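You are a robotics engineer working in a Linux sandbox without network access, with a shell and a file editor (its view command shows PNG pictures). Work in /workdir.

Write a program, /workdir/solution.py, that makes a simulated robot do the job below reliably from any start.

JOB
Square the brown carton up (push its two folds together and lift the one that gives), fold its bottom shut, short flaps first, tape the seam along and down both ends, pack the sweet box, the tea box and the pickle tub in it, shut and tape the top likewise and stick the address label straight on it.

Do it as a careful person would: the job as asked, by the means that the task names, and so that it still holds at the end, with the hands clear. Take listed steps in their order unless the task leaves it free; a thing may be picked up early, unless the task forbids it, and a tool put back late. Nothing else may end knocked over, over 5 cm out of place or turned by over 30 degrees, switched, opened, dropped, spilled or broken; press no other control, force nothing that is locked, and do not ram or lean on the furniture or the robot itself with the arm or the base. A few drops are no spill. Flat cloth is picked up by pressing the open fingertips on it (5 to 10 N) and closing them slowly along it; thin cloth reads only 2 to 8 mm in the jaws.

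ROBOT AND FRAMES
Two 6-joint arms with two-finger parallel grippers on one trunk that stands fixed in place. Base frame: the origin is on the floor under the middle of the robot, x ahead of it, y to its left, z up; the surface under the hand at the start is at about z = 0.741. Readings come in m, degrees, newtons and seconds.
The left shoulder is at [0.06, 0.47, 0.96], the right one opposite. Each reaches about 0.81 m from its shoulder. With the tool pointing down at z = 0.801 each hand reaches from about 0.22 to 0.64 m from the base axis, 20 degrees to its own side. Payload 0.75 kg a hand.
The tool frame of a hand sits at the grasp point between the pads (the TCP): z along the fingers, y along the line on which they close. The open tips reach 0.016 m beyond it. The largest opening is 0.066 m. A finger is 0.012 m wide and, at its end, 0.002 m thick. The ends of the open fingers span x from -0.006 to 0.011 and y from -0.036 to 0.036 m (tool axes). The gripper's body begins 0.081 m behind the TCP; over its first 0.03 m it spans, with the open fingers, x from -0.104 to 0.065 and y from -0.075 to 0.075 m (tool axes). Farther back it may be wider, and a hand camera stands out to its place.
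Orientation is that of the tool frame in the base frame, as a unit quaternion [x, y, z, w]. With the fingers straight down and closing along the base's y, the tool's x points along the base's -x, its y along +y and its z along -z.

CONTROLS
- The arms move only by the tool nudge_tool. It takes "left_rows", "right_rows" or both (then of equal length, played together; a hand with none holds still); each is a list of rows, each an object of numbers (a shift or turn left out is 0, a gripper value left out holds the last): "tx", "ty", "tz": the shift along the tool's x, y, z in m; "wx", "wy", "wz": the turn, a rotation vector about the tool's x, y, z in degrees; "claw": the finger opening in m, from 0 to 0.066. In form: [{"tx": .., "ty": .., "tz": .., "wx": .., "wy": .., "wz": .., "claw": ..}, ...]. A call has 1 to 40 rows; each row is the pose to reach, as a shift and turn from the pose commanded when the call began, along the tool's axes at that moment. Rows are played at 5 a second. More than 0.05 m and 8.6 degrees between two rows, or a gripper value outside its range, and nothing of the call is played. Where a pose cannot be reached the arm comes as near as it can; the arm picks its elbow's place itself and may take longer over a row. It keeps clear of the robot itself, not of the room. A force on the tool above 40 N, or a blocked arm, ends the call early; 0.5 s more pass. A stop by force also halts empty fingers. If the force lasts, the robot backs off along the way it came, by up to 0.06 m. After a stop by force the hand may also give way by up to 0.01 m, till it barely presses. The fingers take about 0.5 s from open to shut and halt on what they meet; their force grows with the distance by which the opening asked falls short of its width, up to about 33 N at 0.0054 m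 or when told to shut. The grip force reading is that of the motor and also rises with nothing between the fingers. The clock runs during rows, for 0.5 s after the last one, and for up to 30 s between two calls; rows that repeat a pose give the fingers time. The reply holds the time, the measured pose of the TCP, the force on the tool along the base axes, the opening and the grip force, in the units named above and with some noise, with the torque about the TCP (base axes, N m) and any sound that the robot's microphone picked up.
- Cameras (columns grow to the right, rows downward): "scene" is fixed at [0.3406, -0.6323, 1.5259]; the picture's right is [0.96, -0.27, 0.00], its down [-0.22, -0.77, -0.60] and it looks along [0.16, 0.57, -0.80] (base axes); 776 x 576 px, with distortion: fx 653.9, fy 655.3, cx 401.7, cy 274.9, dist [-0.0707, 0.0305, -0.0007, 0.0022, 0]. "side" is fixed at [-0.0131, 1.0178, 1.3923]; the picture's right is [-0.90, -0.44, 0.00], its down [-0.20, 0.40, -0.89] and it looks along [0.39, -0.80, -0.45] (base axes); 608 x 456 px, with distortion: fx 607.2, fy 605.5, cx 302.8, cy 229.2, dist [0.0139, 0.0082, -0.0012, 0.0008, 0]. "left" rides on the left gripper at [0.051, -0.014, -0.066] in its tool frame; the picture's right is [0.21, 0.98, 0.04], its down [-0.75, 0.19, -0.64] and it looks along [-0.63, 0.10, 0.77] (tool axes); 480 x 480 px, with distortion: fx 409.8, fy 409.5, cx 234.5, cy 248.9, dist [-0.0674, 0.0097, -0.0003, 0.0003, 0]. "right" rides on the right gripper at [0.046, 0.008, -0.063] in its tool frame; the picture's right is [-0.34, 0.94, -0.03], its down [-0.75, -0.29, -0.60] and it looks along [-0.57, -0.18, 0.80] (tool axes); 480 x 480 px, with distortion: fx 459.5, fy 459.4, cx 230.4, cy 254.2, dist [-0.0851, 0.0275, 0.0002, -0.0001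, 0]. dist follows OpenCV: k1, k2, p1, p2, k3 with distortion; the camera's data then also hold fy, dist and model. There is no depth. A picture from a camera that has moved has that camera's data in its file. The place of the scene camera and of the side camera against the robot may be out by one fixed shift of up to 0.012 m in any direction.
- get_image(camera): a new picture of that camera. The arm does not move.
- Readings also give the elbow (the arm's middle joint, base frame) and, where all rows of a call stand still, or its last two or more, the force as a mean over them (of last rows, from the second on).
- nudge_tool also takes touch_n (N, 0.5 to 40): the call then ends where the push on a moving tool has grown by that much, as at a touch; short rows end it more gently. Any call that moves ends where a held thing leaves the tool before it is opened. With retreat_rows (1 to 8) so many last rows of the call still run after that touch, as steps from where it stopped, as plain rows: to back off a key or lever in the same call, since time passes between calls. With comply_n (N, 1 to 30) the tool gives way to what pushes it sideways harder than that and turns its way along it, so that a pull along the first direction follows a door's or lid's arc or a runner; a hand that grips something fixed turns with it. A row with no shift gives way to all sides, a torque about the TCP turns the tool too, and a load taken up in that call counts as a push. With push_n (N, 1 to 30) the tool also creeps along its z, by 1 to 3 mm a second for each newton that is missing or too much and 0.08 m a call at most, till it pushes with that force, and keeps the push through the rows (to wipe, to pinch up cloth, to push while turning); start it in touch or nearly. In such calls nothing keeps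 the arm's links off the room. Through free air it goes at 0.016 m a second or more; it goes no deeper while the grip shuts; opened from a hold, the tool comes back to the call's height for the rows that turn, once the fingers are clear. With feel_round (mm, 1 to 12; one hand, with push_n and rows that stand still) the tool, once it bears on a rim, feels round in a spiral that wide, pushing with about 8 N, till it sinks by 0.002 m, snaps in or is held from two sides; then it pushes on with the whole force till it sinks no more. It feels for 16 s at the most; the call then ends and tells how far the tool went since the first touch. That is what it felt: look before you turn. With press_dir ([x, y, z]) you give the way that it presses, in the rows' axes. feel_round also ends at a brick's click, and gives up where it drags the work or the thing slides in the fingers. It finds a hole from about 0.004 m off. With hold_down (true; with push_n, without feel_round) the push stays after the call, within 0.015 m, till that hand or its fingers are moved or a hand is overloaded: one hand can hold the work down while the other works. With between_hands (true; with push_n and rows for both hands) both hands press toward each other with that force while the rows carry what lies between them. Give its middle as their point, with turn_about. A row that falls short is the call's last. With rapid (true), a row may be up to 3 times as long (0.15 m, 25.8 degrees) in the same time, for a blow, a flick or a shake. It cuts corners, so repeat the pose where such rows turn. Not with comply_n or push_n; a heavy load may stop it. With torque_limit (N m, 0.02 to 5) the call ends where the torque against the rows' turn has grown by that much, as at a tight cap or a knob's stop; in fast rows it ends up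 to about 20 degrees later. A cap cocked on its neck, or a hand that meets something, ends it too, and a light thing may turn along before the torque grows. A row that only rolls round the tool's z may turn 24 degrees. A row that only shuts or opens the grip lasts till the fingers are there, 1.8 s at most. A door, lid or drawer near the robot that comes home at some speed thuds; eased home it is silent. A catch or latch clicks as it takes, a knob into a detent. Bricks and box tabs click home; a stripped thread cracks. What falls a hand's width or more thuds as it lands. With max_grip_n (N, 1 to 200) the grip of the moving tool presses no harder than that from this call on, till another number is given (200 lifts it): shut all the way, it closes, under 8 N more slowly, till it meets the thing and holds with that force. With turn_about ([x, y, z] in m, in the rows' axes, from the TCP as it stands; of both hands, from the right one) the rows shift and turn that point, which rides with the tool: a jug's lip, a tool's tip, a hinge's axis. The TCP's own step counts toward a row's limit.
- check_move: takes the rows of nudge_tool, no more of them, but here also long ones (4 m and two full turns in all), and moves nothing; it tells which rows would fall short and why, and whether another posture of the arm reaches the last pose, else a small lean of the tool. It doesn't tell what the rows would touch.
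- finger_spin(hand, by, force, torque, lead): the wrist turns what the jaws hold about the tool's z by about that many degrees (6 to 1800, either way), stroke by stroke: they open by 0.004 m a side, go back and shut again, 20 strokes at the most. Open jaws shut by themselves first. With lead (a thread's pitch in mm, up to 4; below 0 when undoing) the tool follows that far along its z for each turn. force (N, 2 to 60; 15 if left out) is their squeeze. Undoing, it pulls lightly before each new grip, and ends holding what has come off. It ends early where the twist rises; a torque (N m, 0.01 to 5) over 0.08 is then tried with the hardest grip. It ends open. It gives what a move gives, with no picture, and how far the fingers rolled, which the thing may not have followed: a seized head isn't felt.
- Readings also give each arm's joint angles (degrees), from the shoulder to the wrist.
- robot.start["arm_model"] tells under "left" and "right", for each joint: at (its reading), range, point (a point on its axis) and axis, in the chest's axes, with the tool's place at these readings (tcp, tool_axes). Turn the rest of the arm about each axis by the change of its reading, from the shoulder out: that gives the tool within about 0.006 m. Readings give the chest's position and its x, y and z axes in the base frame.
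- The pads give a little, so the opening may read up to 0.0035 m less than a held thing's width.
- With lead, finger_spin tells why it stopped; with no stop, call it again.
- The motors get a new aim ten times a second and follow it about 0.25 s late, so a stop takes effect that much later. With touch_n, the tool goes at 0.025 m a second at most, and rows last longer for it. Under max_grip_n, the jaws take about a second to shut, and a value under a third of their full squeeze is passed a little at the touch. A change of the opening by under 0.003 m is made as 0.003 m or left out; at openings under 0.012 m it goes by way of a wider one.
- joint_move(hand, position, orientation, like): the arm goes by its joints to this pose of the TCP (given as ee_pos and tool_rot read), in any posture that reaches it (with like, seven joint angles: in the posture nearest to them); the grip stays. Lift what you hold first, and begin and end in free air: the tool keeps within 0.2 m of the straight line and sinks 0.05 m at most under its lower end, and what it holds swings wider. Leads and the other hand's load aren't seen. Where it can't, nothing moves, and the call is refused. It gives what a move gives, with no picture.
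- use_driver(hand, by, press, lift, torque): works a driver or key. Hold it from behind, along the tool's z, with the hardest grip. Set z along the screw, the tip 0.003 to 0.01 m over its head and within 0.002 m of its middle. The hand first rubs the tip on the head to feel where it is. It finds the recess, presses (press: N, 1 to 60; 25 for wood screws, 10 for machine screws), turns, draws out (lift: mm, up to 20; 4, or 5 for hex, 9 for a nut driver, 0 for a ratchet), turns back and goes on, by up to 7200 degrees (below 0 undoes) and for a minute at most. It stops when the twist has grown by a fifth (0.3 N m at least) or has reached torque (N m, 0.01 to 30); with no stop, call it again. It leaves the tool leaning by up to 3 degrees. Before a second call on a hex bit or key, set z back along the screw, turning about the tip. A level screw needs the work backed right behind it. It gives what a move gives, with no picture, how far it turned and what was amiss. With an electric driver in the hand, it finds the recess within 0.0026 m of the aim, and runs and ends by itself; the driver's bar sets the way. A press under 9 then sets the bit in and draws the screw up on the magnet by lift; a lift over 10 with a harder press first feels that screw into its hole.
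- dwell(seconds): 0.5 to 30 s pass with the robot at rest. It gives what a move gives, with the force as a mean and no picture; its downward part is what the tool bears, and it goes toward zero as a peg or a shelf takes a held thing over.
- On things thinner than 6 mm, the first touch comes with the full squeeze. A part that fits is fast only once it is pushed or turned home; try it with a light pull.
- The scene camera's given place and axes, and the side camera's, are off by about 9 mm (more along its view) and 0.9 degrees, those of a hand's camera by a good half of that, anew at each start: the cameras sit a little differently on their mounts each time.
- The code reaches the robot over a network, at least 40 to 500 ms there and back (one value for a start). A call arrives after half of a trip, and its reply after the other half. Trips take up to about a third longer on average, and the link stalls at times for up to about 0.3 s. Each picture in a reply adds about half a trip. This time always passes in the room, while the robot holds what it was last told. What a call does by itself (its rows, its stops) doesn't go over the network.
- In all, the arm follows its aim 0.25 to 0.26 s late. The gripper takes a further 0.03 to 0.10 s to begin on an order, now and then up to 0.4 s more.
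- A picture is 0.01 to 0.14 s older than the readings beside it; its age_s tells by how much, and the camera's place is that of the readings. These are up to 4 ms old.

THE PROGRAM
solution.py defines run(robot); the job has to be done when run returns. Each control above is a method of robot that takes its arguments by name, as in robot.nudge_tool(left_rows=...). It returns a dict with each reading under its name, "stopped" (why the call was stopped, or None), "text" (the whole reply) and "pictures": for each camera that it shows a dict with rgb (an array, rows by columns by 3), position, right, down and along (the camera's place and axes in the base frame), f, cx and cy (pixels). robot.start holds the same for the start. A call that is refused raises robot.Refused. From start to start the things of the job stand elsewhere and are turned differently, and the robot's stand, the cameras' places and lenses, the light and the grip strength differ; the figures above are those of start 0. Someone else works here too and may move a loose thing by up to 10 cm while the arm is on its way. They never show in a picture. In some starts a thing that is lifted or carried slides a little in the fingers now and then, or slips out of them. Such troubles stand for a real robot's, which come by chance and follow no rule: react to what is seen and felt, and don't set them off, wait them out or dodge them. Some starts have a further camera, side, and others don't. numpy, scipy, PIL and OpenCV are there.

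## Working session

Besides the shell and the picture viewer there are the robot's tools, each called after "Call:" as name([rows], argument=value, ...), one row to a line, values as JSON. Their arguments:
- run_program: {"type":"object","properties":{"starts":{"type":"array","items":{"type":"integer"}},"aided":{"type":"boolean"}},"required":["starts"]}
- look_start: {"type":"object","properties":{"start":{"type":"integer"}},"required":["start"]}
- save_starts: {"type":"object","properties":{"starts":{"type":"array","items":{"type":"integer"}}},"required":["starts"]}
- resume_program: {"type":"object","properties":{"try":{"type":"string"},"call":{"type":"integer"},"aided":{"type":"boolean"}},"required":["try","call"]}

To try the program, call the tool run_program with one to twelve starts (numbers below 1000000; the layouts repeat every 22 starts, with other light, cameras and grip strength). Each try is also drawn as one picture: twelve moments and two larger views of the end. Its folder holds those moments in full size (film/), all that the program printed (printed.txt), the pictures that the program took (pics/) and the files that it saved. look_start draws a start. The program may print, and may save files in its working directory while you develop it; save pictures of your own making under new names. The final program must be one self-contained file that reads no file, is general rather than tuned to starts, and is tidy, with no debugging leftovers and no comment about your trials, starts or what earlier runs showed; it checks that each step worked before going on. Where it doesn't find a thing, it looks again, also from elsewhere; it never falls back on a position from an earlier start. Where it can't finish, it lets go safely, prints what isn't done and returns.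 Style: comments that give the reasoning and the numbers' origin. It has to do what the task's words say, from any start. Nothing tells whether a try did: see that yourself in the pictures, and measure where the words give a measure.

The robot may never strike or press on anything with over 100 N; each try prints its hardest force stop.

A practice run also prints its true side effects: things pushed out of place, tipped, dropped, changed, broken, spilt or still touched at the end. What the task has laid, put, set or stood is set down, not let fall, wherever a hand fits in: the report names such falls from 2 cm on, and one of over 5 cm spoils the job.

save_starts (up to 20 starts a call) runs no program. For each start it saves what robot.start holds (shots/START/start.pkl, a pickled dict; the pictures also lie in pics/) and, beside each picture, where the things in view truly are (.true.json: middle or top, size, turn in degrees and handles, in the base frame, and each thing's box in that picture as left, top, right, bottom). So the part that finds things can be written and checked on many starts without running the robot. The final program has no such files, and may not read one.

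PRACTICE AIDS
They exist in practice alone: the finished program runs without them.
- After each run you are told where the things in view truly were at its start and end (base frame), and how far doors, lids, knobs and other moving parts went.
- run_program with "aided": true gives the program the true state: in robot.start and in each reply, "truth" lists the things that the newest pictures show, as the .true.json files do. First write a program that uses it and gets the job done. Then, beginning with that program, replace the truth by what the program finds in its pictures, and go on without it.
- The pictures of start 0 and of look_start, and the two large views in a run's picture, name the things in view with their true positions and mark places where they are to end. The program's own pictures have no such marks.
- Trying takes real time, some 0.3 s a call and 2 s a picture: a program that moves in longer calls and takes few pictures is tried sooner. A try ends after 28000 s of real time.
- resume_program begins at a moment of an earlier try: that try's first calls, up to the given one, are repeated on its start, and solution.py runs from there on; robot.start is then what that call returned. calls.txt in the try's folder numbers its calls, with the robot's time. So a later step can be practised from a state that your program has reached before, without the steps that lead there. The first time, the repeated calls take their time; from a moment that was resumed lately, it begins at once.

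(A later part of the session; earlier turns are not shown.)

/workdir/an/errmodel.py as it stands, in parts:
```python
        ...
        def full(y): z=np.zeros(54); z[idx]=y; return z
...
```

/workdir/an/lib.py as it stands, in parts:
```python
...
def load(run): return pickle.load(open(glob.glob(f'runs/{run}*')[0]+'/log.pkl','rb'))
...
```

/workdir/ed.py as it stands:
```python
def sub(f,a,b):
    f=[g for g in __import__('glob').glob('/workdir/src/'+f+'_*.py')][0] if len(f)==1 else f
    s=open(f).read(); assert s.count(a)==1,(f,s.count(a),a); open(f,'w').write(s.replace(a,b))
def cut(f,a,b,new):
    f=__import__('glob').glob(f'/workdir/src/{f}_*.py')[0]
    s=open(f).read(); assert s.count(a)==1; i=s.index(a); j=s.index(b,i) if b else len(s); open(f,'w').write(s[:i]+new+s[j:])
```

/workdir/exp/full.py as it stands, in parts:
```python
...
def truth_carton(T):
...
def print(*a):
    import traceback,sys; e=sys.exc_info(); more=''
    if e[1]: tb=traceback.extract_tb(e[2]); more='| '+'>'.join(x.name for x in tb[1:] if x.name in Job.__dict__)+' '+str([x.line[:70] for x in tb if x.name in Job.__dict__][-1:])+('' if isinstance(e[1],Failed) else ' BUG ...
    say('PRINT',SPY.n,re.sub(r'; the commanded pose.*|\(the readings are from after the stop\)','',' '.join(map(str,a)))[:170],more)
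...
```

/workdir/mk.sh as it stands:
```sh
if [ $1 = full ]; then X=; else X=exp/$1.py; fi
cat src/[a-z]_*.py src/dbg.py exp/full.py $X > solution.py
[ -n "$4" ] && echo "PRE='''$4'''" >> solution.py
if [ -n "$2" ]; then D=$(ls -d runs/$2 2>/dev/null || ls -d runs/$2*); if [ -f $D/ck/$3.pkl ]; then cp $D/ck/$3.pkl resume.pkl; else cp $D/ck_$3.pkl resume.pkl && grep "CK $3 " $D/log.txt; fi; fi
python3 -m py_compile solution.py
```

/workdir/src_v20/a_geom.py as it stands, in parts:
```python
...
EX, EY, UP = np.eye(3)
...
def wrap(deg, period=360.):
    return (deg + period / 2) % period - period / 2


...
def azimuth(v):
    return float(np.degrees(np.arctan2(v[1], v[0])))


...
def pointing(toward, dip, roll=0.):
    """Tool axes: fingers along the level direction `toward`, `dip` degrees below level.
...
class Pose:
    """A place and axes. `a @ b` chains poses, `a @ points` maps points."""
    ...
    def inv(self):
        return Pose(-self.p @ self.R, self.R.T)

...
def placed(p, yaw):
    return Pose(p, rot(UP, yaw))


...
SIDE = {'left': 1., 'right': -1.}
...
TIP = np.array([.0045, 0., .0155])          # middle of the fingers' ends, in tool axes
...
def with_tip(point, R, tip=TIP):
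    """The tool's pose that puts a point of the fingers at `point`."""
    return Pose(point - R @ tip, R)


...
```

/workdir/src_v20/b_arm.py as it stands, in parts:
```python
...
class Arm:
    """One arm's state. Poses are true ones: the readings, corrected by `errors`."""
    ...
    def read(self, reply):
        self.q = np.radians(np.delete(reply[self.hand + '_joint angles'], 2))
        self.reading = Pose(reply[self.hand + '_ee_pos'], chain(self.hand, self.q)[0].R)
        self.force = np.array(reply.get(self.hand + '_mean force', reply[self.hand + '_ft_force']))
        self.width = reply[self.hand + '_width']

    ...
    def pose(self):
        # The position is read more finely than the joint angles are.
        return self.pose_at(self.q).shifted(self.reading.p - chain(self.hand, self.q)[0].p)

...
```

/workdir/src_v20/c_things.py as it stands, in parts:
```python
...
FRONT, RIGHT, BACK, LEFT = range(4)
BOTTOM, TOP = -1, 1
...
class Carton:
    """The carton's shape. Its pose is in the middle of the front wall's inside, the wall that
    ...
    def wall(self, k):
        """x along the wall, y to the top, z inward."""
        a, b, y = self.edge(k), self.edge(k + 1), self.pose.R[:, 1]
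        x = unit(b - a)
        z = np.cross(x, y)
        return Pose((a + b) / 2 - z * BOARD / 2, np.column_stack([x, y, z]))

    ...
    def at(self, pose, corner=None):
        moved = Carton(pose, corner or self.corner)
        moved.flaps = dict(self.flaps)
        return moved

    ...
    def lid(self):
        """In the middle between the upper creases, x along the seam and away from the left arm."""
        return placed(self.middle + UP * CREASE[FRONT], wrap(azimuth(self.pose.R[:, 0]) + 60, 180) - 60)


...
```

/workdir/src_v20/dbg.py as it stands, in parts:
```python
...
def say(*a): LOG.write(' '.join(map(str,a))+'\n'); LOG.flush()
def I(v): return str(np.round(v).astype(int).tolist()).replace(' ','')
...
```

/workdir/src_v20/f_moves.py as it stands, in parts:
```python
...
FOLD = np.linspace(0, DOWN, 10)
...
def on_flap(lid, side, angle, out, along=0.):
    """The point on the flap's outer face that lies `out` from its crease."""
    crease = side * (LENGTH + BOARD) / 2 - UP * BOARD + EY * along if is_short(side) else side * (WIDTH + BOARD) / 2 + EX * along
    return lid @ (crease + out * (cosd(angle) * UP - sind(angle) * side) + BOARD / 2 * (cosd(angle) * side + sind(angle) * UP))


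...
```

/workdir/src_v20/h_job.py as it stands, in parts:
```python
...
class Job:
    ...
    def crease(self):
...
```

```bash
cd /workdir && sed -n '/planning where/,+1p;/-- squaring it up/,$p' runs/097_start332/log.txt | grep -v "^share" | cut -c1-170 | head -70; grep "CK" runs/097_start332/log.txt | tr '\n' ' '
```

```text
-- planning where to work
bottom [380,-100,-25] bend [360,-60,-58] flat [400,-180,-64] fill [349,174,8] top [380,-160,-25]
-- squaring it up
track #392 v1 1s share 0.45 moved [3,-4,-2] -1 corner 80 flaps [] | ERR [1,-2,-3] 0.2 true corner 80 tilt 0 flaps []
track #402 v1 0s share 0.54 moved [-2,-1,3] 0 corner 91 flaps [55] | ERR [1,-1,0] -0.1 true corner 90 tilt 0 flaps [53]
track #411 v2 1s share 0.45 moved [3,1,2] 0 corner 90 flaps [55] | ERR [4,0,3] -0.0 true corner 90 tilt 0 flaps [53]
== CK s5 #411 t=675.6
-- setting it in place
== CK s6 #419 t=692.9
-- shutting the bottom
track #426 v2 1s share 0.65 moved [9,-3,2] -0 corner 86 flaps [55,-1,-3,1] | ERR [2,0,0] 0.2 true corner 86 tilt 0 flaps [53,-0,-4,-0]
track #441 v1 0s share 0.39 moved [0,-5,-4] -2 corner 90 flaps [1] | ERR [2,0,-3] -0.4 true corner 89 tilt 0 flaps [-4]
track #461 v1 0s share 0.67 moved [0,-3,0] 0 corner 87 flaps [3] | ERR [3,1,-3] -0.2 true corner 88 tilt 0 flaps [1]
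track #471 v1 0s share 0.51 moved [-3,3,0] 0 corner 90 flaps [] | ERR [-1,2,-3] 0.1 true corner 88 tilt 0 flaps []
== CK s7 #471 t=803.4
-- taping the bottom
confirm #475 tape gun True ERR [-2,-6] -1
roller 488 [76,-1,35] [0,2,-2]
TEXT 493 ['heard: rip']
TEXT 494 ['heard: rip']
TEXT 495 ['heard: rip, rip, rip, rip']
TEXT 501 ['heard: rip, rip, rip, rip, rip']
TEXT 502 ['heard: rip']
TEXT 504 ['heard: rip']
TEXT 505 ['heard: rip']
TEXT 509 ['heard: snap']
track #528 v2 0s share 0.28 | ERR [0,5,-3] -0.2 true corner 88 tilt 0 flaps []
track #534 v2 1s share 0.35 moved [8,-5,1] 1 corner 90 flaps [] | ERR [8,0,-3] 1.3 true corner 88 tilt 0 flaps []
== CK s8 #540 t=946.0
-- seeing that there is still room
spot #573 tea box True ERR [7,-5] -0
spot #600 tea box True ERR [7,-5] -0
spot #627 tea box True ERR [7,-5] -1
spot #654 tea box True ERR [7,-5] -0
== CK s9 #811 t=1336.5
-- turning the carton over
WHY the right arm finds no room for its move
WHY right opt3 f0 gap -0.012 to other at 36/42 p=[362,79,910]
PRINT 813 Trouble with turning the carton over: the right arm finds no room for its move | turn_over ['plans = {arm: body.begin(turning(bench.carton, goal, arm.hand)) for
track #826 v2 0s share 0.42 moved [-4,-1,2] -1 corner 90 flaps [] | ERR [3,-1,-1] -0.1 true corner 88 tilt 0 flaps []
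WHY the right arm finds no room for its move
WHY right opt4 f0 gap -0.009 to other at 36/42 p=[363,80,910]
PRINT 830 Trouble with turning the carton over: the right arm finds no room for its move | turn_over ['plans = {arm: body.begin(turning(bench.carton, goal, arm.hand)) for
track #844 v2 0s share 0.40 moved [0,0,0] 0 corner 90 flaps [] | ERR [3,-1,-1] -0.1 true corner 88 tilt 0 flaps []
WHY the right arm finds no room for its move
WHY right opt4 f0 gap -0.009 to other at 36/42 p=[363,80,910]
PRINT 848 Trouble with turning the carton over: the right arm finds no room for its move | turn_over ['plans = {arm: body.begin(turning(bench.carton, goal, arm.hand)) for
track #862 v2 0s share 0.41 moved [0,0,0] -0 corner 90 flaps [] | ERR [3,-1,-1] -0.1 true corner 88 tilt 0 flaps []
WHY the right arm finds no room for its move
WHY right opt4 f0 gap -0.009 to other at 36/42 p=[363,80,910]
PRINT 865 Trouble with turning the carton over: the right arm finds no room for its move | turn_over ['plans = {arm: body.begin(turning(bench.carton, goal, arm.hand)) for
EXC gave up
real 1937
== CK s0 #0 t=0.0 == CK s1 #69 t=117.4 == CK s2 #69 t=117.4 == CK s3 #340 t=537.8 == CK s4 #372 t=595.6 == CK s5 #411 t=675.6 == CK s6 #419 t=692.9 == CK s7 #471 t=803.4 == CK s8 #540 t=946.0 == CK s9 #811 t=1336.5 
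```

```bash
cd /workdir && for d in runs/0[789]*_start*; do [ -f $d/log.txt ] && sed -n '/-- squaring it up/,/-- setting it/p' $d/log.txt | grep -E "true corner.*flaps \[-?[0-9]\]" | sed "s|^|$d |" | cut -c1-170 | head -2; done; ls -d runs/0[789]*_start* | wc -l; ./py an/calls.py 097_start360/ 240 274 both | cut -c1-190
```

```text
runs/070_start34 track #158 v2 0s share 0.59 moved [5,-19,0] 0 corner 99 flaps [7] | ERR [3,-1,0] -0.2 true corner 100 tilt 0 flaps [8]
runs/076_start51 track #220 v2 0s share 0.71 moved [2,-9,1] 0 corner 92 flaps [2] | ERR [-1,1,0] 0.8 true corner 93 tilt 1 flaps [3]
runs/077_start86 track #267 v2 0s share 0.66 moved [6,-15,-3] -1 corner 99 flaps [3] | ERR [5,-4,-5] -0.6 true corner 98 tilt 0 flaps [3]
runs/080_start52 track #355 v2 0s share 0.60 moved [5,-12,1] -0 corner 94 flaps [1] | ERR [6,-2,-2] -0.8 true corner 93 tilt 0 flaps [1]
runs/081_start74 track #297 v2 0s share 0.63 moved [2,-9,1] -0 corner 93 flaps [2] | ERR [2,0,-2] -0.2 true corner 93 tilt 0 flaps [1]
runs/081_start74 track #306 v2 0s share 0.59 moved [-1,-4,0] 0 corner 94 flaps [3] | ERR [2,1,-2] -0.3 true corner 94 tilt 0 flaps [2]
runs/095_start306 track #210 v2 0s share 0.26 | ERR [-10,35,-2] 0.7 true corner 111 tilt 0 flaps [2]
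runs/095_start306 track #214 v2 3s share 0.36 moved [-3,-29,-1] 6 corner 101 flaps [12] | ERR [-13,5,-3] 6.5 true corner 111 tilt 0 flaps [2]
runs/095_start316 track #293 v2 0s share 0.60 moved [3,-9,2] -0 corner 92 flaps [2] | ERR [4,-1,0] -0.2 true corner 92 tilt 0 flaps [3]
runs/097_start316 track #269 v2 1s share 0.64 moved [4,-5,0] -0 corner 89 flaps [4] | ERR [3,1,-2] -0.1 true corner 91 tilt 0 flaps [2]
runs/097_start330 track #173 v2 2s share 0.55 moved [4,-10,3] 0 corner 92 flaps [2] | ERR [1,-1,2] 0.2 true corner 92 tilt 0 flaps [4]
runs/097_start333 track #173 v2 2s share 0.23 | ERR [-7,34,-8] 1.0 true corner 113 tilt 0 flaps [2]
runs/097_start333 track #177 v2 13s share 0.55 moved [33,-35,2] 13 corner 98 flaps [3] | ERR [27,-1,-6] 14.0 true corner 113 tilt 0 flaps [2]
runs/097_start338 track #261 v2 1s share 0.49 moved [5,-14,0] -0 corner 96 flaps [0] | ERR [2,-1,-1] -0.3 true corner 96 tilt 0 flaps [2]
runs/097_start360 track #264 v2 0s share 0.53 moved [3,-6,0] -0 corner 91 flaps [1] | ERR [1,2,0] 0.7 true corner 93 tilt 0 flaps [2]
runs/097_start360 track #273 v2 1s share 0.52 moved [-1,-4,2] -0 corner 93 flaps [1] | ERR [2,2,2] 0.4 true corner 94 tilt 0 flaps [1]
167
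240 n l4 [316,452,1151] F[3,0,3] w0 r0 [442,-142,972] F[4,2,1] w2 C[356,-23,868] y-71 t90 w15 [0,0,0,0]  
241 j l0 [382,84,889] F[1,0,2] w0 r0 [442,-142,972] F[4,2,1] w2 C[356,-23,868] y-71 t90 w15 [0,0,0,0]  
242 n l24 [356,18,878] F[-10,8,1] w0 r24 [429,19,979] F[0,-10,2] w5 C[345,-115,879] y-84 t83 w135 [0,0,0,2]  
243 n l14 [356,101,885] F[0,-1,-4] w0 r14 [456,-71,971] F[1,2,-2] w3 C[308,-25,868] y-96 t90 w76 [0,0,0,0]  
244 n l3 [353,137,894] F[4,-2,-5] w0 r0 [456,-71,971] F[1,1,-1] w3 C[308,-25,868] y-96 t90 w76 [0,0,0,0]  
245 n l0 [352,137,894] F[4,-2,-4] w0 r2 [460,-63,971] F[0,-3,5] w2 C[313,-13,868] y-99 t90 w78 [0,0,0,0]  
246 n l0 [352,137,894] F[3,-3,-5] w0 r4 [460,-62,970] F[0,0,0] w24 C[313,-12,868] y-99 t90 w78 [0,0,0,0]  
247 n l4 [353,138,895] F[3,-2,-4] w66 r0 [460,-62,970] F[0,0,0] w24 C[313,-12,868] y-99 t90 w78 [0,0,0,0]  
248 j l0 [274,141,950] F[-1,2,-4] w66 r0 [460,-62,970] F[1,0,-1] w24 C[313,-12,868] y-99 t90 w78 [0,0,0,0]  
249 j l0 [304,85,1106] F[1,1,-3] w66 r0 [460,-62,970] F[0,1,-1] w24 C[313,-12,868] y-99 t90 w78 [0,0,0,0]  
250 d l0 [305,85,1107] F[1,0,-2] w66 r0 [460,-62,970] F[0,0,0] w24 C[313,-12,868] y-99 t90 w78 [0,0,0,0]  
251 g left C[313,-12,868] y-99 t90 w78 [0,0,0,0]  
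252 g scene C[313,-12,868] y-99 t90 w78 [0,0,0,0]  
253 n l0 [305,85,1107] F[2,0,-2] w66 r2 [458,-63,968] F[3,2,0] w24 C[313,-12,868] y-99 t90 w78 [0,0,0,0]  
254 n l0 [305,85,1107] F[1,0,-2] w66 r4 [458,-64,967] F[5,4,2] w2 C[311,-12,868] y-99 t90 w78 [0,0,0,0]  
255 j l0 [419,149,1003] F[-5,2,-1] w66 r0 [458,-64,967] F[6,4,2] w2 C[311,-12,868] y-99 t90 w78 [0,0,0,0]  
256 j l0 [413,95,977] F[-6,3,0] w66 r0 [458,-64,967] F[6,4,2] w2 C[311,-12,868] y-99 t90 w78 [0,0,0,0]  
257 n l2 [414,94,978] F[-6,3,0] w66 r0 [458,-64,967] F[6,5,2] w2 C[311,-12,868] y-99 t90 w78 [0,0,0,0]  
258 n l26 [398,-3,912] F[0,1,6] w66 r26 [469,-75,967] F[6,-1,2] w2 C[340,-163,868] y-100 t90 w135 [2,0,0,0]  
259 n l6 [411,66,985] F[6,-4,-1] w66 r6 [462,-68,967] F[3,2,-1] w2 C[306,-53,868] y-99 t90 w93 [2,0,0,0]  
260 j l0 [360,77,1047] F[6,-3,0] w66 r0 [462,-68,967] F[2,2,1] w2 C[306,-53,868] y-99 t90 w93 [2,0,0,0]  
261 j l0 [306,73,1110] F[4,-3,2] w66 r0 [462,-68,967] F[3,3,0] w2 C[306,-53,868] y-99 t90 w93 [2,0,0,0]  
262 d l0 [306,73,1109] F[5,-3,1] w66 r0 [462,-68,967] F[3,2,0] w2 C[306,-53,868] y-99 t90 w93 [2,0,0,0]  
263 g left C[306,-53,868] y-99 t90 w93 [2,0,0,0]  
264 g scene C[306,-53,868] y-99 t90 w93 [2,0,0,0]  
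265 j l0 [417,90,977] F[-7,3,1] w66 r0 [462,-68,967] F[3,2,-1] w2 C[306,-53,868] y-99 t90 w93 [2,0,0,0]  
266 n l2 [419,89,976] F[-6,3,-1] w66 r0 [462,-68,967] F[4,1,0] w2 C[306,-53,868] y-99 t90 w93 [2,0,0,0]  
267 n l26 [404,-8,912] F[-1,5,7] w65 r26 [473,-80,967] F[7,-1,3] w3 C[344,-167,868] y-100 t90 w135 [1,0,0,1]  
268 n l6 [415,57,987] F[7,-4,-1] w66 r6 [461,-68,967] F[1,1,0] w2 C[305,-58,868] y-99 t90 w95 [1,0,0,0]  
269 j l0 [378,43,1067] F[6,-4,0] w66 r0 [461,-68,967] F[1,0,0] w2 C[305,-58,868] y-99 t90 w94 [1,0,0,0]  
270 j l0 [309,68,1111] F[5,-4,1] w66 r0 [461,-68,967] F[1,0,1] w2 C[305,-58,868] y-99 t90 w94 [1,0,0,0]  
271 d l0 [309,68,1110] F[5,-4,2] w66 r0 [461,-68,967] F[1,1,0] w2 C[305,-58,868] y-99 t90 w94 [1,0,0,0]  
272 g left C[305,-58,868] y-99 t90 w94 [1,0,0,0]  
273 g scene C[305,-58,868] y-99 t90 w94 [1,0,0,0]  
274 j l0 [418,89,978] F[-7,3,0] w66 r0 [461,-68,967] F[1,1,1] w2 C[305,-58,868] y-99 t90 w94 [1,0,0,0]  
```

```bash
cd /workdir && ./py an/calls.py 097_start333/ 153 173 both | cut -c1-190; ./py an/calls.py 097_start333/ 208 223 both | cut -c1-190
```

```text
153 n l3 [373,118,901] F[4,-3,-4] w0 r0 [479,-83,991] F[0,0,0] w2 C[332,-45,875] y-96 t90 w76 [-1,1,-1,0]  
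154 n l0 [372,118,901] F[4,-4,-4] w0 r2 [484,-72,989] F[2,-2,8] w2 C[333,-39,874] y-99 t90 w81 [-1,1,-1,0]  
155 n l0 [372,118,901] F[4,-3,-4] w0 r4 [483,-72,989] F[-2,-1,-1] w24 C[333,-39,873] y-99 t90 w81 [-1,1,-1,-4]  
156 n l4 [371,119,901] F[3,-2,-4] w66 r0 [483,-72,989] F[-2,-1,-1] w24 C[333,-39,873] y-99 t90 w81 [-1,1,-1,-4]  
157 j l0 [348,95,1032] F[0,0,-4] w66 r0 [483,-72,989] F[-2,-2,-1] w24 C[333,-39,873] y-99 t90 w81 [-1,1,-1,-4]  
158 j l0 [310,65,1100] F[1,0,-3] w66 r0 [483,-72,989] F[-3,-1,-1] w24 C[333,-39,873] y-99 t90 w81 [-1,1,-1,-4]  
159 d l0 [310,65,1100] F[1,1,-4] w66 r0 [483,-72,989] F[-2,-1,-1] w24 C[333,-39,873] y-99 t90 w81 [-1,1,-1,-4]  
160 g left C[333,-39,873] y-99 t90 w81 [-1,1,-1,-4]  
161 g scene C[333,-39,873] y-99 t90 w81 [-1,1,-1,-4]  
162 n l0 [310,65,1100] F[1,1,-3] w66 r2 [485,-72,975] F[1,1,3] w24 C[333,-39,873] y-99 t90 w81 [-1,1,-1,-4]  
163 n l0 [310,65,1100] F[1,1,-4] w66 r4 [484,-72,974] F[-1,0,3] w2 C[333,-39,873] y-99 t90 w81 [-1,1,-1,-2]  
164 j l0 [467,109,1057] F[-6,2,0] w66 r0 [484,-73,974] F[-2,-1,3] w2 C[333,-39,873] y-99 t90 w81 [-1,1,-1,-1]  
165 j l0 [439,75,974] F[-7,4,1] w66 r0 [484,-73,974] F[-2,0,2] w2 C[333,-39,873] y-99 t90 w81 [-1,1,-1,-1]  
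166 n l2 [440,74,974] F[-7,4,0] w66 r0 [484,-73,974] F[-2,-1,2] w2 C[333,-39,873] y-99 t90 w81 [-1,1,-1,-1]  
167 n l26 [432,-18,916] F[-1,7,11] w65 r26 [500,-89,974] F[1,-5,2] w2 C[369,-186,873] y-101 t90 w135 [2,2,-1,0]  
168 n l6 [437,46,983] F[7,-5,-2] w66 r6 [491,-81,974] F[0,-2,3] w2 C[338,-127,873] y-100 t90 w113 [2,2,-1,0]  
169 j l0 [353,35,1152] F[6,-4,2] w66 r0 [491,-80,974] F[-1,-2,4] w2 C[338,-127,873] y-100 t90 w113 [2,2,-1,0]  
170 j l0 [314,53,1096] F[5,-4,1] w66 r0 [491,-80,974] F[-1,-2,3] w2 C[338,-127,873] y-100 t90 w113 [2,1,-1,0]  
171 d l0 [314,54,1095] F[5,-5,1] w66 r0 [491,-80,974] F[-1,-2,3] w2 C[338,-127,873] y-100 t90 w113 [2,1,-1,0]  
172 g left C[338,-127,873] y-100 t90 w113 [2,1,-1,0]  
173 g scene C[338,-127,873] y-100 t90 w113 [2,1,-1,0]  
208 j l0 [302,449,1142] F[2,-1,4] w66 r0 [304,-204,1107] F[-5,-5,-4] w66 C[331,-95,873] y-98 t90 w98 [2,1,-1,-4]  
209 n l0 [302,450,1142] F[3,-2,3] w66 r4 [305,-204,1108] F[-4,-3,-4] w40 C[331,-95,873] y-98 t90 w98 [2,1,-1,-4]  
210 j l0 [302,450,1142] F[2,-2,4] w66 r0 [493,-91,1065] F[-10,-5,-5] w40 C[331,-95,873] y-98 t90 w98 [2,1,-1,-4]  
211 n l0 [302,450,1142] F[3,-2,4] w66 r6 [493,-91,971] F[4,2,2] w40 C[331,-95,873] y-98 t90 w98 [2,1,-1,-4]  
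212 n l0 [302,450,1142] F[3,-1,4] w66 r4 [494,-91,969] F[6,4,4] w2 C[334,-75,875] y-98 t91 w90 [2,1,-1,-6]  
213 n l0 [302,450,1142] F[3,-1,3] w66 r11 [478,-62,988] F[8,6,0] w2 C[333,-32,873] y-103 t83 w89 [2,1,-1,-7]  
214 n l0 [302,450,1142] F[3,-1,4] w66 r3 [478,-62,981] F[4,3,2] w2 C[330,-30,873] y-104 t86 w89 [2,1,-1,-4]  
215 j l0 [446,98,987] F[-7,4,-1] w66 r0 [478,-62,980] F[4,3,2] w2 C[330,-30,873] y-104 t86 w89 [2,1,-1,-4]  
216 n l2 [446,98,987] F[-7,4,-1] w66 r0 [478,-62,980] F[4,3,3] w2 C[330,-30,873] y-104 t86 w89 [2,1,-1,-4]  
217 n l26 [423,1,922] F[1,-2,6] w66 r26 [477,-65,977] F[-2,0,-2] w2 C[327,-32,874] y-104 t88 w89 [102,1,-1,-3]  
218 n l6 [439,71,992] F[1,-2,-4] w66 r6 [477,-64,977] F[-2,-2,0] w2 C[327,-31,874] y-103 t88 w88 [52,1,-1,-3]  
219 j l0 [447,101,1050] F[7,-3,0] w66 r0 [477,-64,977] F[-1,-1,0] w2 C[327,-31,874] y-103 t88 w88 [52,1,-1,-3]  
220 j l0 [308,79,1108] F[4,-4,1] w66 r0 [477,-64,977] F[-1,-1,0] w2 C[327,-31,874] y-103 t88 w88 [52,1,-1,-3]  
221 d l0 [308,79,1108] F[5,-3,1] w66 r0 [477,-64,977] F[-1,-1,0] w2 C[327,-31,874] y-103 t88 w88 [52,1,-1,-3]  
222 g left C[327,-31,874] y-103 t88 w88 [52,1,-1,-3]  
223 g scene C[327,-31,874] y-103 t88 w88 [52,1,-1,-3]  
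```

```bash
cd /workdir && ls -t exp | head -8; cat src/dbg.py | sed -n 1,200p | cut -c1-220; cat exp/$(ls -t exp | grep -v full | head -1) | head -30
```

```text
full.py
flip.py
span.py
gunhold.py
pics.py
e40.py
g3.py
g2.py


# ---- development only
import pickle, os, time, copy
LOG=open('log.txt','w')
def say(*a): LOG.write(' '.join(map(str,a))+'\n'); LOG.flush()
def I(v): return str(np.round(v).astype(int).tolist()).replace(' ','')
CAL0={'left':[-0.09,0.02,0.19,0.56,0.13,-2.86,-8.57,0.21,6.25,-0.09,0.04,0.03,2.84,0.75,2.34,-0.08,0.21,0.06],
'right':[0.28,-0.13,0.06,-2.52,-0.42,4.32,5.52,-3.94,-2.94,0.1,-0.03,0.05,-1.08,3.73,2.43,0.1,0.57,0.19]}
def cal0(h):
    z=np.array(CAL0[h]); return np.r_[np.radians(z[:6]),z[12:15]/1e3-[0,0,.001],np.radians(z[15:18]),z[6:9]/1e3,np.radians(z[9:12])]
class Spy:
    def __init__(s,robot,n=0,truth=None):
        s.r=robot; s.start=robot.start; s.Refused=robot.Refused; s.n=n; s.log=[]; s.T=dict(truth or {}); s.now={}; s.body=None; s.eat(robot.start,'start',{})
    def eat(s,r,kind,kw):
        s.now={t['name']:t for t in r.get('truth') or []}; s.T.update(s.now)
        if kind=='get_image':
            os.makedirs('p',exist_ok=True)
            for c,p in r['pictures'].items():
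                if 'mock' not in os.getcwd(): cv2.imwrite(f'p/{s.n:03d}_{c}.png',p['rgb'][...,::-1])
        elif kind!='start':
            extra=[l for l in r['text'].split('\n') if not l.startswith(('time:','left_','right_','chest')) and not any(k in l for k in('allow a turn','stops so far'))]
            if extra: say('TEXT',s.n,extra)
        s.log.append(dict(n=s.n,kind=kind,kw=kw,reply=r,errors=[a.errors.copy() for a in s.body.arms] if s.body else None))
    def __getattr__(s,name):
        if name.startswith('__'): raise AttributeError(name)
        def call(**kw):
            try: r=getattr(s.r,name)(**kw)
            except s.Refused as e:
                say('REFUSED',name,str(e)[:200]); raise
            s.n+=1; s.eat(r,name,kw); return r
        return call
    def carton(s,tag=''):
        c=s.T['brown carton']; g=lambda n:(lambda v:'?' if v is None else round(v))(s.now.get('brown carton '+n,{}).get('now'))
        say(f"{tag} #{s.n} C{I(np.array(c['centre'])*1e3)} yaw {c.get('yaw')} tilt {c.get('tilt')} wall {s.wall()} botLRFB {[g(n+' bottom flap') for n in('left','right','front','back')]} top {[g(n+' top flap') for n in('
    def wall(s):
        for n,f in(('left',1),('right',1),('back',-1)):
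            if f'brown carton {n} wall' in s.now: return round(90+f*(s.now[f'brown carton {n} wall']['now']-90),1)
def show(tag,*arms):
    for a in arms: say(f"{tag} #{SPY.n} {a.hand[0]} e={I((a.pose.p-a.aim.p)*1e3)} er={I(np.degrees(to_vec(a.pose.R@a.aim.R.T)))} F={I(a.force)} w={a.width}")
def checkpoint(job,name):
    b=getattr(job,'body',job); r=b.robot; b.robot=None
    pickle.dump((SPY.n,SPY.T,job),open(f'ck_{name}.pkl','wb')); b.robot=r; say(f'== CK {name} #{SPY.n} t={b.reply["time"]}')
def begin(robot,make):
    global SPY
    import sys,types
    m=sys.modules.get(Pose.__module__) or sys.modules.setdefault(Pose.__module__,types.ModuleType(Pose.__module__))
    for k,v in list(globals().items()):
        if isinstance(v,type) and v.__module__==Pose.__module__: setattr(m,k,v)
    if robot.start.get('time')==0:
        SPY=Spy(robot); job=make(SPY)
    else:
        n,T,job=unp('/workdir/resume.pkl'); SPY=Spy(robot,n,T); getattr(job,'body',job).robot=SPY
    SPY.body=getattr(job,'body',job)
    return job
def tbox(t,grow=0):
    h=np.array(t['size'])/2+grow; return [Box(placed(t['centre'],t['yaw']),*zip(-h,h))]
def world0(b):
    for a in b.arms: a.errors=cal0(a.hand); a.take_stock()
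    b.things={n:tbox(SPY.T[n]) for n in('sweet box','tea box','pickle tub')}
    b.things['table']=[Box(Pose(),(.15,1.2),(-1,1),(.6,.741))]
    b.things['feeder']=[Box(placed((.62,.147,.741),-93),(-.06,.06),(-.075,.07),(0,.076))]
    b.things['leaflet']=[Box(placed((.83,-.214,.741),-93),(-.21,.21),(-.1,.1),(0,.265))]
    b.things['gun']=[x.moved(placed((.468,-.494,.770),21)) for x in GUN_BOXES]
GUN_BOXES=[Box(Pose(),(-.153,-.02),(-.027,-.007),(-.017,.017)),*[Box(placed((.036,.01,0),y),(-.053,.053),(-.021,.021),(-.029,.026)) for y in(0,45,90,135)],Box(Pose(),(.09,.153),(-.062,.02),(-.029,.029))]
def run(robot):
    global JOB
    t0=time.time(); JOB=job=begin(robot,MAKE)
    try: main(job)
    except Exception:
        import traceback,sys; e=sys.exc_info(); tb=traceback.extract_tb(e[2]); say('EXC',SPY.n,repr(e[1]),'>'.join(x.name for x in tb[2:]),'|',[x.line[:150] for x in tb if x.name in Job.__dict__][-1:],'' if isinstance(e[
    finally:
        pickle.dump(SPY.log,open('log.pkl','wb')); say('real',round(time.time()-t0))
MAKE=Body
def true_carton(b,look=True):
    if look: b.robot.get_image(camera='scene')
    T={n[13:]:t for n,t in SPY.now.items() if n.startswith('brown carton')}; N=('front','right','back','left')
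    c=Carton(Pose(),SPY.wall()); A=[];B=[]
    for k,n in enumerate(N):
        t=T.get(n+' wall' if k else '')
        if t: A.append(c.wall(k).p); B.append(t['centre'])
        for e,en in((-1,'bottom'),(1,'top')):
            t=T.get(f'{n} {en} flap'); c.flaps[k,e]=SPY.T.get(f'brown carton {n} {en} flap',{'now':0})['now']
            if t: A.append(c.flap_box(k,e).pose.p); B.append(t['centre'])
    A,B=np.array(A),np.array(B); R=Rotation.align_vectors(B-B.mean(0),A-A.mean(0))[0].as_matrix()
    c.pose=Pose(B.mean(0)-R@A.mean(0),R); err=abs(c.pose@A-B).max()
    if err>.002: say('model err',err)
    b.things['carton']=c.boxes(); b.c=c
    return c
class Unp(pickle.Unpickler):
    def find_class(s,m,n): return globals()[n] if m in('<run_path>','__main__','builtins') and n in globals() else super().find_class(m,n)
def unp(f): return Unp(open(f,'rb')).load()
_begin=Body.begin
def begin_why(self,m,*a,**k):
    try: return _begin(self,m,*a,**k)
    except NoRoom as e:
        import sys
        if not QUIET and sys._getframe(1).f_code.co_name!='look': say('WHY',e); why(self,m,k.get('alone'))
        raise
QUIET=False
def why(b,m,alone=False,ignored=()):
    out=[]; arm=getattr(b,m.hand); load=skin_of(m.load); far=Solids([Box(Pose(),(9,10),(9,10),(9,10))])
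    S={n:Solids(v) for n,v in {**b.things,'trunk':TRUNK,**({} if alone else {'other':b.other(arm).boxes()})}.items() if n not in (*m.ignores,*ignored)}
    for j,o in enumerate(m.options):
        poses=between(o[1],.04,12.)
        for f in(0,1):
            path=arm.follow(poses,f)
            if path is None:
                n=next(n for n in range(len(poses)) if arm.follow(poses[max(n-1,0):n+1],f) is None); q=arm.solve(poses[n],f)
                out.append((-1+n/len(poses)*.5,f'opt{j} f{f} reach {n}/{len(poses)} p={I(poses[n].p*1e3)} q={None if q is None else I(np.degrees(q))}'))
            else:
                g,n,name=min((arm.clearance(q,m.opening,s,far if name in m.touches else s,load),n,name) for n,q in enumerate(path) for name,s in S.items())
                out.append((g,f'opt{j} f{f} gap {g:.3f} to {name} at {n}/{len(poses)} p={I(poses[n].p*1e3)}'))
    for _,t in sorted(out)[::-1][:1]: say('WHY',arm.hand,t)
Body.begin=begin_why
def row(tag,*arms):
    c=SPY.T['brown carton']; g=lambda n:(lambda v:'?' if v is None else round(v))(SPY.now.get('brown carton '+n,{}).get('now'))
    say(f"{tag} #{SPY.n} "+' '.join(f"{a.hand[0]} e{I((a.pose.p-a.aim.p)*1e3)} F{I(a.force)}" for a in arms)+f" C{I(np.array(c['centre'])*1e3)} y{c.get('yaw'):.0f} t{c.get('tilt')} w{SPY.wall()} {[g(n+f' {ROWEND} flap') 
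ROWEND='bottom'
_note=Body.note
JOB=None
def note_ck(self,reply):
    ok=_note(self,reply)
    if JOB is not None and 'mock' not in os.getcwd():
        os.makedirs('ck',exist_ok=True); r=self.robot; self.robot=None; pickle.dump((SPY.n,SPY.T,JOB),open(f'ck/{SPY.n}.pkl','wb')); self.robot=r
    return ok
Body.note=note_ck
Arm.grasp=0.; Job.gun_shift=Pose()
Job.gun_way=None; Thing.middle=np.array([-.02,0,.04])
def main(job):
    bench,body,right,gun=job.bench,job.body,job.right,job.bench.gun
    if not hasattr(job,'k'):
        bench.survey(); t=truth_carton(SPY.T); job.G=t.pose@job.bench.carton.pose.inv(); job.ready_gun()
    job.take_gun(); home=gun.home; job.put_back(right)
    r=np.random.default_rng(int(gun.pose.p[0]*1e5))
    gun.home=(home[0]@placed((0,r.uniform(-.02,.02),0),r.uniform(-25,25)),home[1]); say('-- overturning')
    job.persist(gun,right,job.right_gun); gun.home=home; checkpoint(job,'s2'); say('-- recovering',SPY.n)
    job.accomplish('returning',lambda:job.persist(gun,right,job.return_gun))
    bench.seek(gun,right); body.park(right); say('-- done')
```

```bash
cd /workdir && cat > an/cr.py <<'E'
from dev import *
exec(open('exp/full.py').read().split('def merged')[0])
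for d in sorted(glob.glob('runs/'+sys.argv[1])):
    L=pickle.load(open(d+'/log.pkl','rb')); A={h:Arm(h) for h in SIDE}; done=0
    for a,b in zip(L,L[1:]):
        if b['kind']=='nudge_tool' and 20<len(b['kw'].get('left_rows',[]))<32 and 'right_rows' in b['kw'] and a['reply']['left_width']>.06 and a['reply']['right_width']<.006 and done<3:
            T0,T1=({t['name']:t for t in e['reply'].get('truth') or []} for e in(a,b)); c0,c1=truth_carton(T0),truth_carton(T1); s=f"{d[5:]} {b['n']}"
            for e,c in((a,c0),(b,c1)):
                for j,h in enumerate(SIDE): A[h].errors=e['errors'][j]; A[h].read(e['reply'])
                sq=c.at(c.wall(BACK)@Carton(Pose(),90.).wall(BACK).inv(),90.); lid=placed(sq.lid.p,azimuth(sq.pose.R[:,0])); P=lid.inv()@A['left'].pose
                s+=f" | corner {c.corner:.0f} flap {c.flaps[LEFT,BOTTOM]:.0f} back {c.flaps[BACK,BOTTOM]:.0f} tip {I(P@TIP*1e3)} yaw {wrap(azimuth(P.R[:,1])-90,180):.0f} dip {-np.degrees(np.arcsin(P.R[2,2])):.0f} {'up' if P.R[2,0]>0 else 'dn'}"
            print(s); done+=1
E
./py an/cr.py '097_*'; sed -n '/^class Carton/,/def covers/p' src/c_things.py | head -70; grep -n "^LENGTH\|^CREASE\|^FLAP\|^BOARD" src/c_things.py
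```

```text
097_start316 264 | corner 75 flap -0 back 0 tip [-151,12,57] yaw 0 dip 32 up | corner 135 flap 2 back 1 tip [-66,0,-7] yaw 1 dip 33 up
097_start316 272 | corner 90 flap 2 back 0 tip [-151,15,58] yaw -0 dip 32 up | corner 93 flap 72 back -2 tip [-66,26,16] yaw -0 dip 30 up
097_start330 167 | corner 83 flap -1 back 0 tip [-152,13,56] yaw -0 dip 32 up | corner 126 flap 4 back -0 tip [-84,3,-8] yaw 2 dip 32 up
097_start330 176 | corner 92 flap 4 back 0 tip [-151,11,58] yaw 0 dip 32 up | corner 92 flap 102 back 0 tip [-51,10,-7] yaw -0 dip 32 up
097_start331 139 | corner 80 flap -0 back -1 tip [-158,13,60] yaw 0 dip 32 up | corner 90 flap 102 back -1 tip [-60,15,-4] yaw -0 dip 32 up
097_start332 398 | corner 80 flap 0 back -1 tip [-148,15,52] yaw -1 dip 32 up | corner 91 flap 102 back -0 tip [-49,13,-7] yaw -1 dip 32 up
097_start333 167 | corner 81 flap -1 back -1 tip [-151,14,50] yaw -0 dip 32 up | corner 135 flap 2 back 0 tip [-71,-2,-8] yaw 2 dip 32 up
097_start333 180 | corner 113 flap 2 back -0 tip [-136,2,52] yaw 15 dip 32 up | corner 135 flap 0 back 2 tip [-71,9,-8] yaw 19 dip 32 up
097_start333 188 | corner 106 flap 1 back -0 tip [-143,3,51] yaw 10 dip 32 up | corner 135 flap 2 back 0 tip [-84,19,-9] yaw 15 dip 32 up
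097_start335 153 | corner 78 flap -1 back -1 tip [-150,16,62] yaw -1 dip 32 up | corner 89 flap 102 back -1 tip [-54,13,-3] yaw -1 dip 32 up
097_start337 242 | corner 76 flap -0 back -1 tip [-148,18,54] yaw -1 dip 32 up | corner 89 flap 103 back -0 tip [-52,14,-7] yaw -2 dip 32 up
097_start338 255 | corner 76 flap -1 back 0 tip [-153,16,57] yaw -0 dip 32 up | corner 135 flap 2 back 1 tip [-63,-2,-8] yaw -0 dip 32 up
097_start338 264 | corner 93 flap 2 back 1 tip [-151,16,57] yaw -1 dip 32 up | corner 92 flap 101 back -0 tip [-54,17,-5] yaw -2 dip 32 up
097_start340 190 | corner 74 flap -0 back 0 tip [-153,12,58] yaw -0 dip 32 up | corner 88 flap 103 back -1 tip [-57,14,-6] yaw -1 dip 32 up
097_start345 204 | corner 78 flap 0 back -1 tip [-151,15,60] yaw -0 dip 32 up | corner 89 flap 103 back -1 tip [-58,14,-5] yaw -1 dip 32 up
097_start350 193 | corner 77 flap -1 back -2 tip [-158,8,57] yaw 1 dip 32 up | corner 90 flap 101 back -1 tip [-59,11,-7] yaw 0 dip 32 up
097_start360 258 | corner 78 flap 0 back -0 tip [-152,12,59] yaw 0 dip 32 up | corner 135 flap 2 back 0 tip [-61,-4,-7] yaw 1 dip 32 up
097_start360 267 | corner 93 flap 2 back -0 tip [-151,11,58] yaw 1 dip 32 up | corner 135 flap 1 back 1 tip [-61,-3,-7] yaw 1 dip 32 up
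097_start360 276 | corner 94 flap 1 back -0 tip [-152,13,60] yaw 0 dip 32 up | corner 135 flap 1 back 1 tip [-63,-2,-7] yaw 1 dip 33 up
class Carton:
    """The carton's shape. Its pose is in the middle of the front wall's inside, the wall that
    lies on the table at first: x to the right, y to the carton's top, z into the carton."""

    def __init__(self, pose, corner=2.):
        self.pose, self.corner = pose, corner           # corner: 2 degrees when flat, 90 when square
        self.flaps = {(k, end): 0. for k in range(4) for end in (BOTTOM, TOP)}

    def edge(self, k):
        """The middle of the crease at which wall k begins."""
        side = WIDTH * np.array([cosd(self.corner), 0, sind(self.corner)])
        return self.pose @ (EX * LENGTH * (.5 if k % 4 in (1, 2) else -.5) + side * (k % 4 > 1))

    @property
    def middle(self):
        return (self.edge(0) + self.edge(2)) / 2

    def wall(self, k):
        """x along the wall, y to the top, z inward."""
        a, b, y = self.edge(k), self.edge(k + 1), self.pose.R[:, 1]
        x = unit(b - a)
        z = np.cross(x, y)
        return Pose((a + b) / 2 - z * BOARD / 2, np.column_stack([x, y, z]))

    def flap(self, k, end, angle=None):
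        """x along the crease, y from there along the flap, z to its inner side."""
        angle = self.flaps[k, end] if angle is None else angle
        return self.wall(k) @ Pose((0, end * CREASE[k], 0), np.diag([end, end, 1.]) @ rot(EX, angle))

    def wall_box(self, k):
        return Box(self.wall(k), (-SPAN[k] / 2, SPAN[k] / 2), (-CREASE[k], CREASE[k]), (-BOARD / 2, BOARD / 2))

    def flap_box(self, k, end, angle=None):
        return Box(self.flap(k, end, angle), (SLOT - SPAN[k] / 2, SPAN[k] / 2 - SLOT), (0, FLAP), (-BOARD / 2, BOARD / 2))

    def boxes(self, without=()):
        return ([self.wall_box(k) for k in range(4) if k not in without]
                + [self.flap_box(*key) for key in self.flaps if key not in without])

    def at(self, pose, corner=None):
        moved = Carton(pose, corner or self.corner)
        moved.flaps = dict(self.flaps)
        return moved

    @property
    def stands(self):
        return abs(self.pose.R[2, 1]) > .5

    @property
    def upper(self):
        return TOP if self.pose.R[2, 1] > 0 else BOTTOM

    def covers(self, point):
6:LENGTH, WIDTH, BOARD, FLAP, SLOT = .21, .15, .004, .075, .0035
10:CREASE = (.0505, .0465, .0505, .0465)       # from mid-height; the short flaps fold under the long ones
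```

```bash
cd /workdir && cat > e1.py <<'E'
from ed import sub, cut
sub('f','''    """The left hand folds the near short flap of the tube that the right hand holds. Its two fingers square the tube."""''','''    """The left hand folds the near short flap of the tube that the right hand holds. Its two fingers square the tube.

    Till the crease has given, one of them pushes within 2 cm of the held wall; with a longer lever it would skew the tube instead.
    """''')
sub('f','''        way = [with_tip(on_flap(lid, -EX, f, np.interp(f, [0, 90], [.062, .052]), .01), pointing(lid.R[:, 0], dip, roll)) for f in FOLD]''',
'''        way = [with_tip(on_flap(lid, -EX, f, np.interp(f, [0, 90], [.062, .052]), np.interp(f, [20, 60], [.024, .01])), pointing(lid.R[:, 0], dip, roll))
               for f in FOLD]''')
E
./py e1.py; cat > exp/crease.py <<'E'
def main(job):
    for k in range(3):
        ok=job.crease(); say('crease',k,ok)
        if ok: break
E
sh mk.sh crease 097_start360 264; ls runs/097_start360/ck/26[0-9].pkl
```

```text
runs/097_start360/ck/260.pkl
runs/097_start360/ck/261.pkl
runs/097_start360/ck/262.pkl
runs/097_start360/ck/265.pkl
runs/097_start360/ck/266.pkl
runs/097_start360/ck/267.pkl
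runs/097_start360/ck/268.pkl
runs/097_start360/ck/269.pklcp: cannot stat 'runs/097_start360/ck_264.pkl': No such file or directory
```

```bash
cd /workdir && grep -n "20, 60" src/f_moves.py | cut -c1-80; sh mk.sh crease 097_start360 265; ls -la resume.pkl
```

```text
191:        way = [with_tip(on_flap(lid, -EX, f, np.interp(f, [0, 90], [.062, .0
-rw-r--r-- 1 agent agent 60785 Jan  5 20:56 resume.pkl
```

Call:
resume_program(try="097_start360", call=265, aided=true)

```text
start 360: the program ran to its end; ended at 425 s after 9 calls; force stops 0; side effects: parcel back bottom is still touched; picture: runs/098_start360/film.png
truly, at the start (base frame, m): brown carton middle [0.351, -0.248, 0.743], turned -106.0 degrees; sweet box middle [0.34, 0.116, 0.759], turned 96.0 degrees; brown carton inside top [0.308, -0.235, 0.82], turned -106.0 degrees; tea box middle [0.413, 0.008, 0.761], turned 146.0 degrees; pickle tub middle [0.288, -0.042, 0.764], turned -104.0 degrees; address label middle [0.539, -0.07, 0.817], turned -96.0 degrees; brown carton back wall middle [0.31, -0.392, 0.752], turned to 178.0 degrees (shut 90.0, open 0.0); brown carton back top flap middle [0.395, -0.416, 0.752], turned to 0.0 degrees (shut 90.0, open 0.0); brown carton back bottom flap middle [0.224, -0.367, 0.752], turned to 0.0 degrees (shut 90.0, open 0.0); brown carton left wall middle [0.359, -0.219, 0.75], turned to 2.0 degrees (shut 90.0, open 0.0); brown carton front top flap middle [0.436, -0.272, 0.743], turned to 0.0 degrees (shut 90.0, open 0.0); brown carton left top flap middle [0.441, -0.242, 0.75], turned to 0.0 degrees (shut 90.0, open 0.0); brown carton front bottom flap middle [0.266, -0.223, 0.743], turned to 0.0 degrees (shut 90.0, open 0.0); brown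 carton left bottom flap middle [0.278, -0.195, 0.75], turned to 0.0 degrees (shut 90.0, open 0.0); leaflet middle [0.577, -0.415, 0.874], turned -99.0 degrees; label feeder middle [0.565, -0.073, 0.779], turned -96.0 degrees
truly, at the end (base frame, m): brown carton middle [0.304, -0.041, 0.868], turned -99.0 degrees; sweet box middle [0.336, 0.368, 0.759], turned 50.0 degrees; brown carton inside top [0.38, -0.052, 0.912], turned -99.0 degrees; tea box middle [0.379, 0.512, 0.761], turned -138.0 degrees; pickle tub middle [0.528, 0.527, 0.764], turned 9.0 degrees; address label middle [0.539, -0.07, 0.817], turned -96.0 degrees; brown carton back bottom flap middle [0.456, -0.069, 0.957], turned to -1.0 degrees (shut 90.0, open 0.0); brown carton back wall middle [0.455, -0.069, 0.868], turned to 92.1 degrees (shut 90.0, open 0.0); brown carton left bottom flap middle [0.39, 0.021, 0.938], turned to 52.1 degrees (shut 90.0, open 0.0); brown carton right bottom flap middle [0.363, -0.161, 0.953], turned to -0.2 degrees (shut 90.0, open 0.0); brown carton front bottom flap middle [0.304, -0.041, 0.957], turned to 0.2 degrees (shut 90.0, open 0.0); brown carton right wall middle [0.363, -0.161, 0.868], turned to 87.9 degrees (shut 90.0, open 0.0); brown carton left wall middle [0.396, 0.051, 0.868], turned to 87.9 degrees (shut 90.0, open 0.0); brown carton back top flap middle [0.455, -0.069, 0.779], turned to 0.0 degrees (shut 90.0, open 0.0); label feeder middle [0.565, -0.073, 0.779], turned -96.0 degrees; brown carton right top flap middle [0.363, -0.161, 0.783], turned to -0.1 degrees (shut 90.0, open 0.0)
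truly, parts that move: brown carton back wall turns from 90 (shut) to 0 (open) degrees: 178 at the start, 45 to 178 on the way, 92.1 at the end; brown carton back top flap turns from 90 (shut) to 0 (open) degrees: 0 at the start, -0.6 to 0.9 on the way, 0 at the end; brown carton back bottom flap turns from 90 (shut) to 0 (open) degrees: 0 at the start, -1.1 to 1.6 on the way, -1 at the end; brown carton left wall turns from 90 (shut) to 0 (open) degrees: 2 at the start, 2 to 135 on the way, 87.9 at the end; brown carton front top flap turns from 90 (shut) to 0 (open) degrees: 0 at the start, -0.6 to 1.9 on the way, 1.5 at the end; brown carton left top flap turns from 90 (shut) to 0 (open) degrees: 0 at the start, -0.1 to 0.2 on the way, -0.1 at the end; brown carton front bottom flap turns from 90 (shut) to 0 (open) degrees: 0 at the start, -0.1 to 0.3 on the way, 0.2 at the end; brown carton left bottom flap turns from 90 (shut) to 0 (open) degrees: 0 at the start, 0 to 102.8 on the way, 52.1 at the end
```

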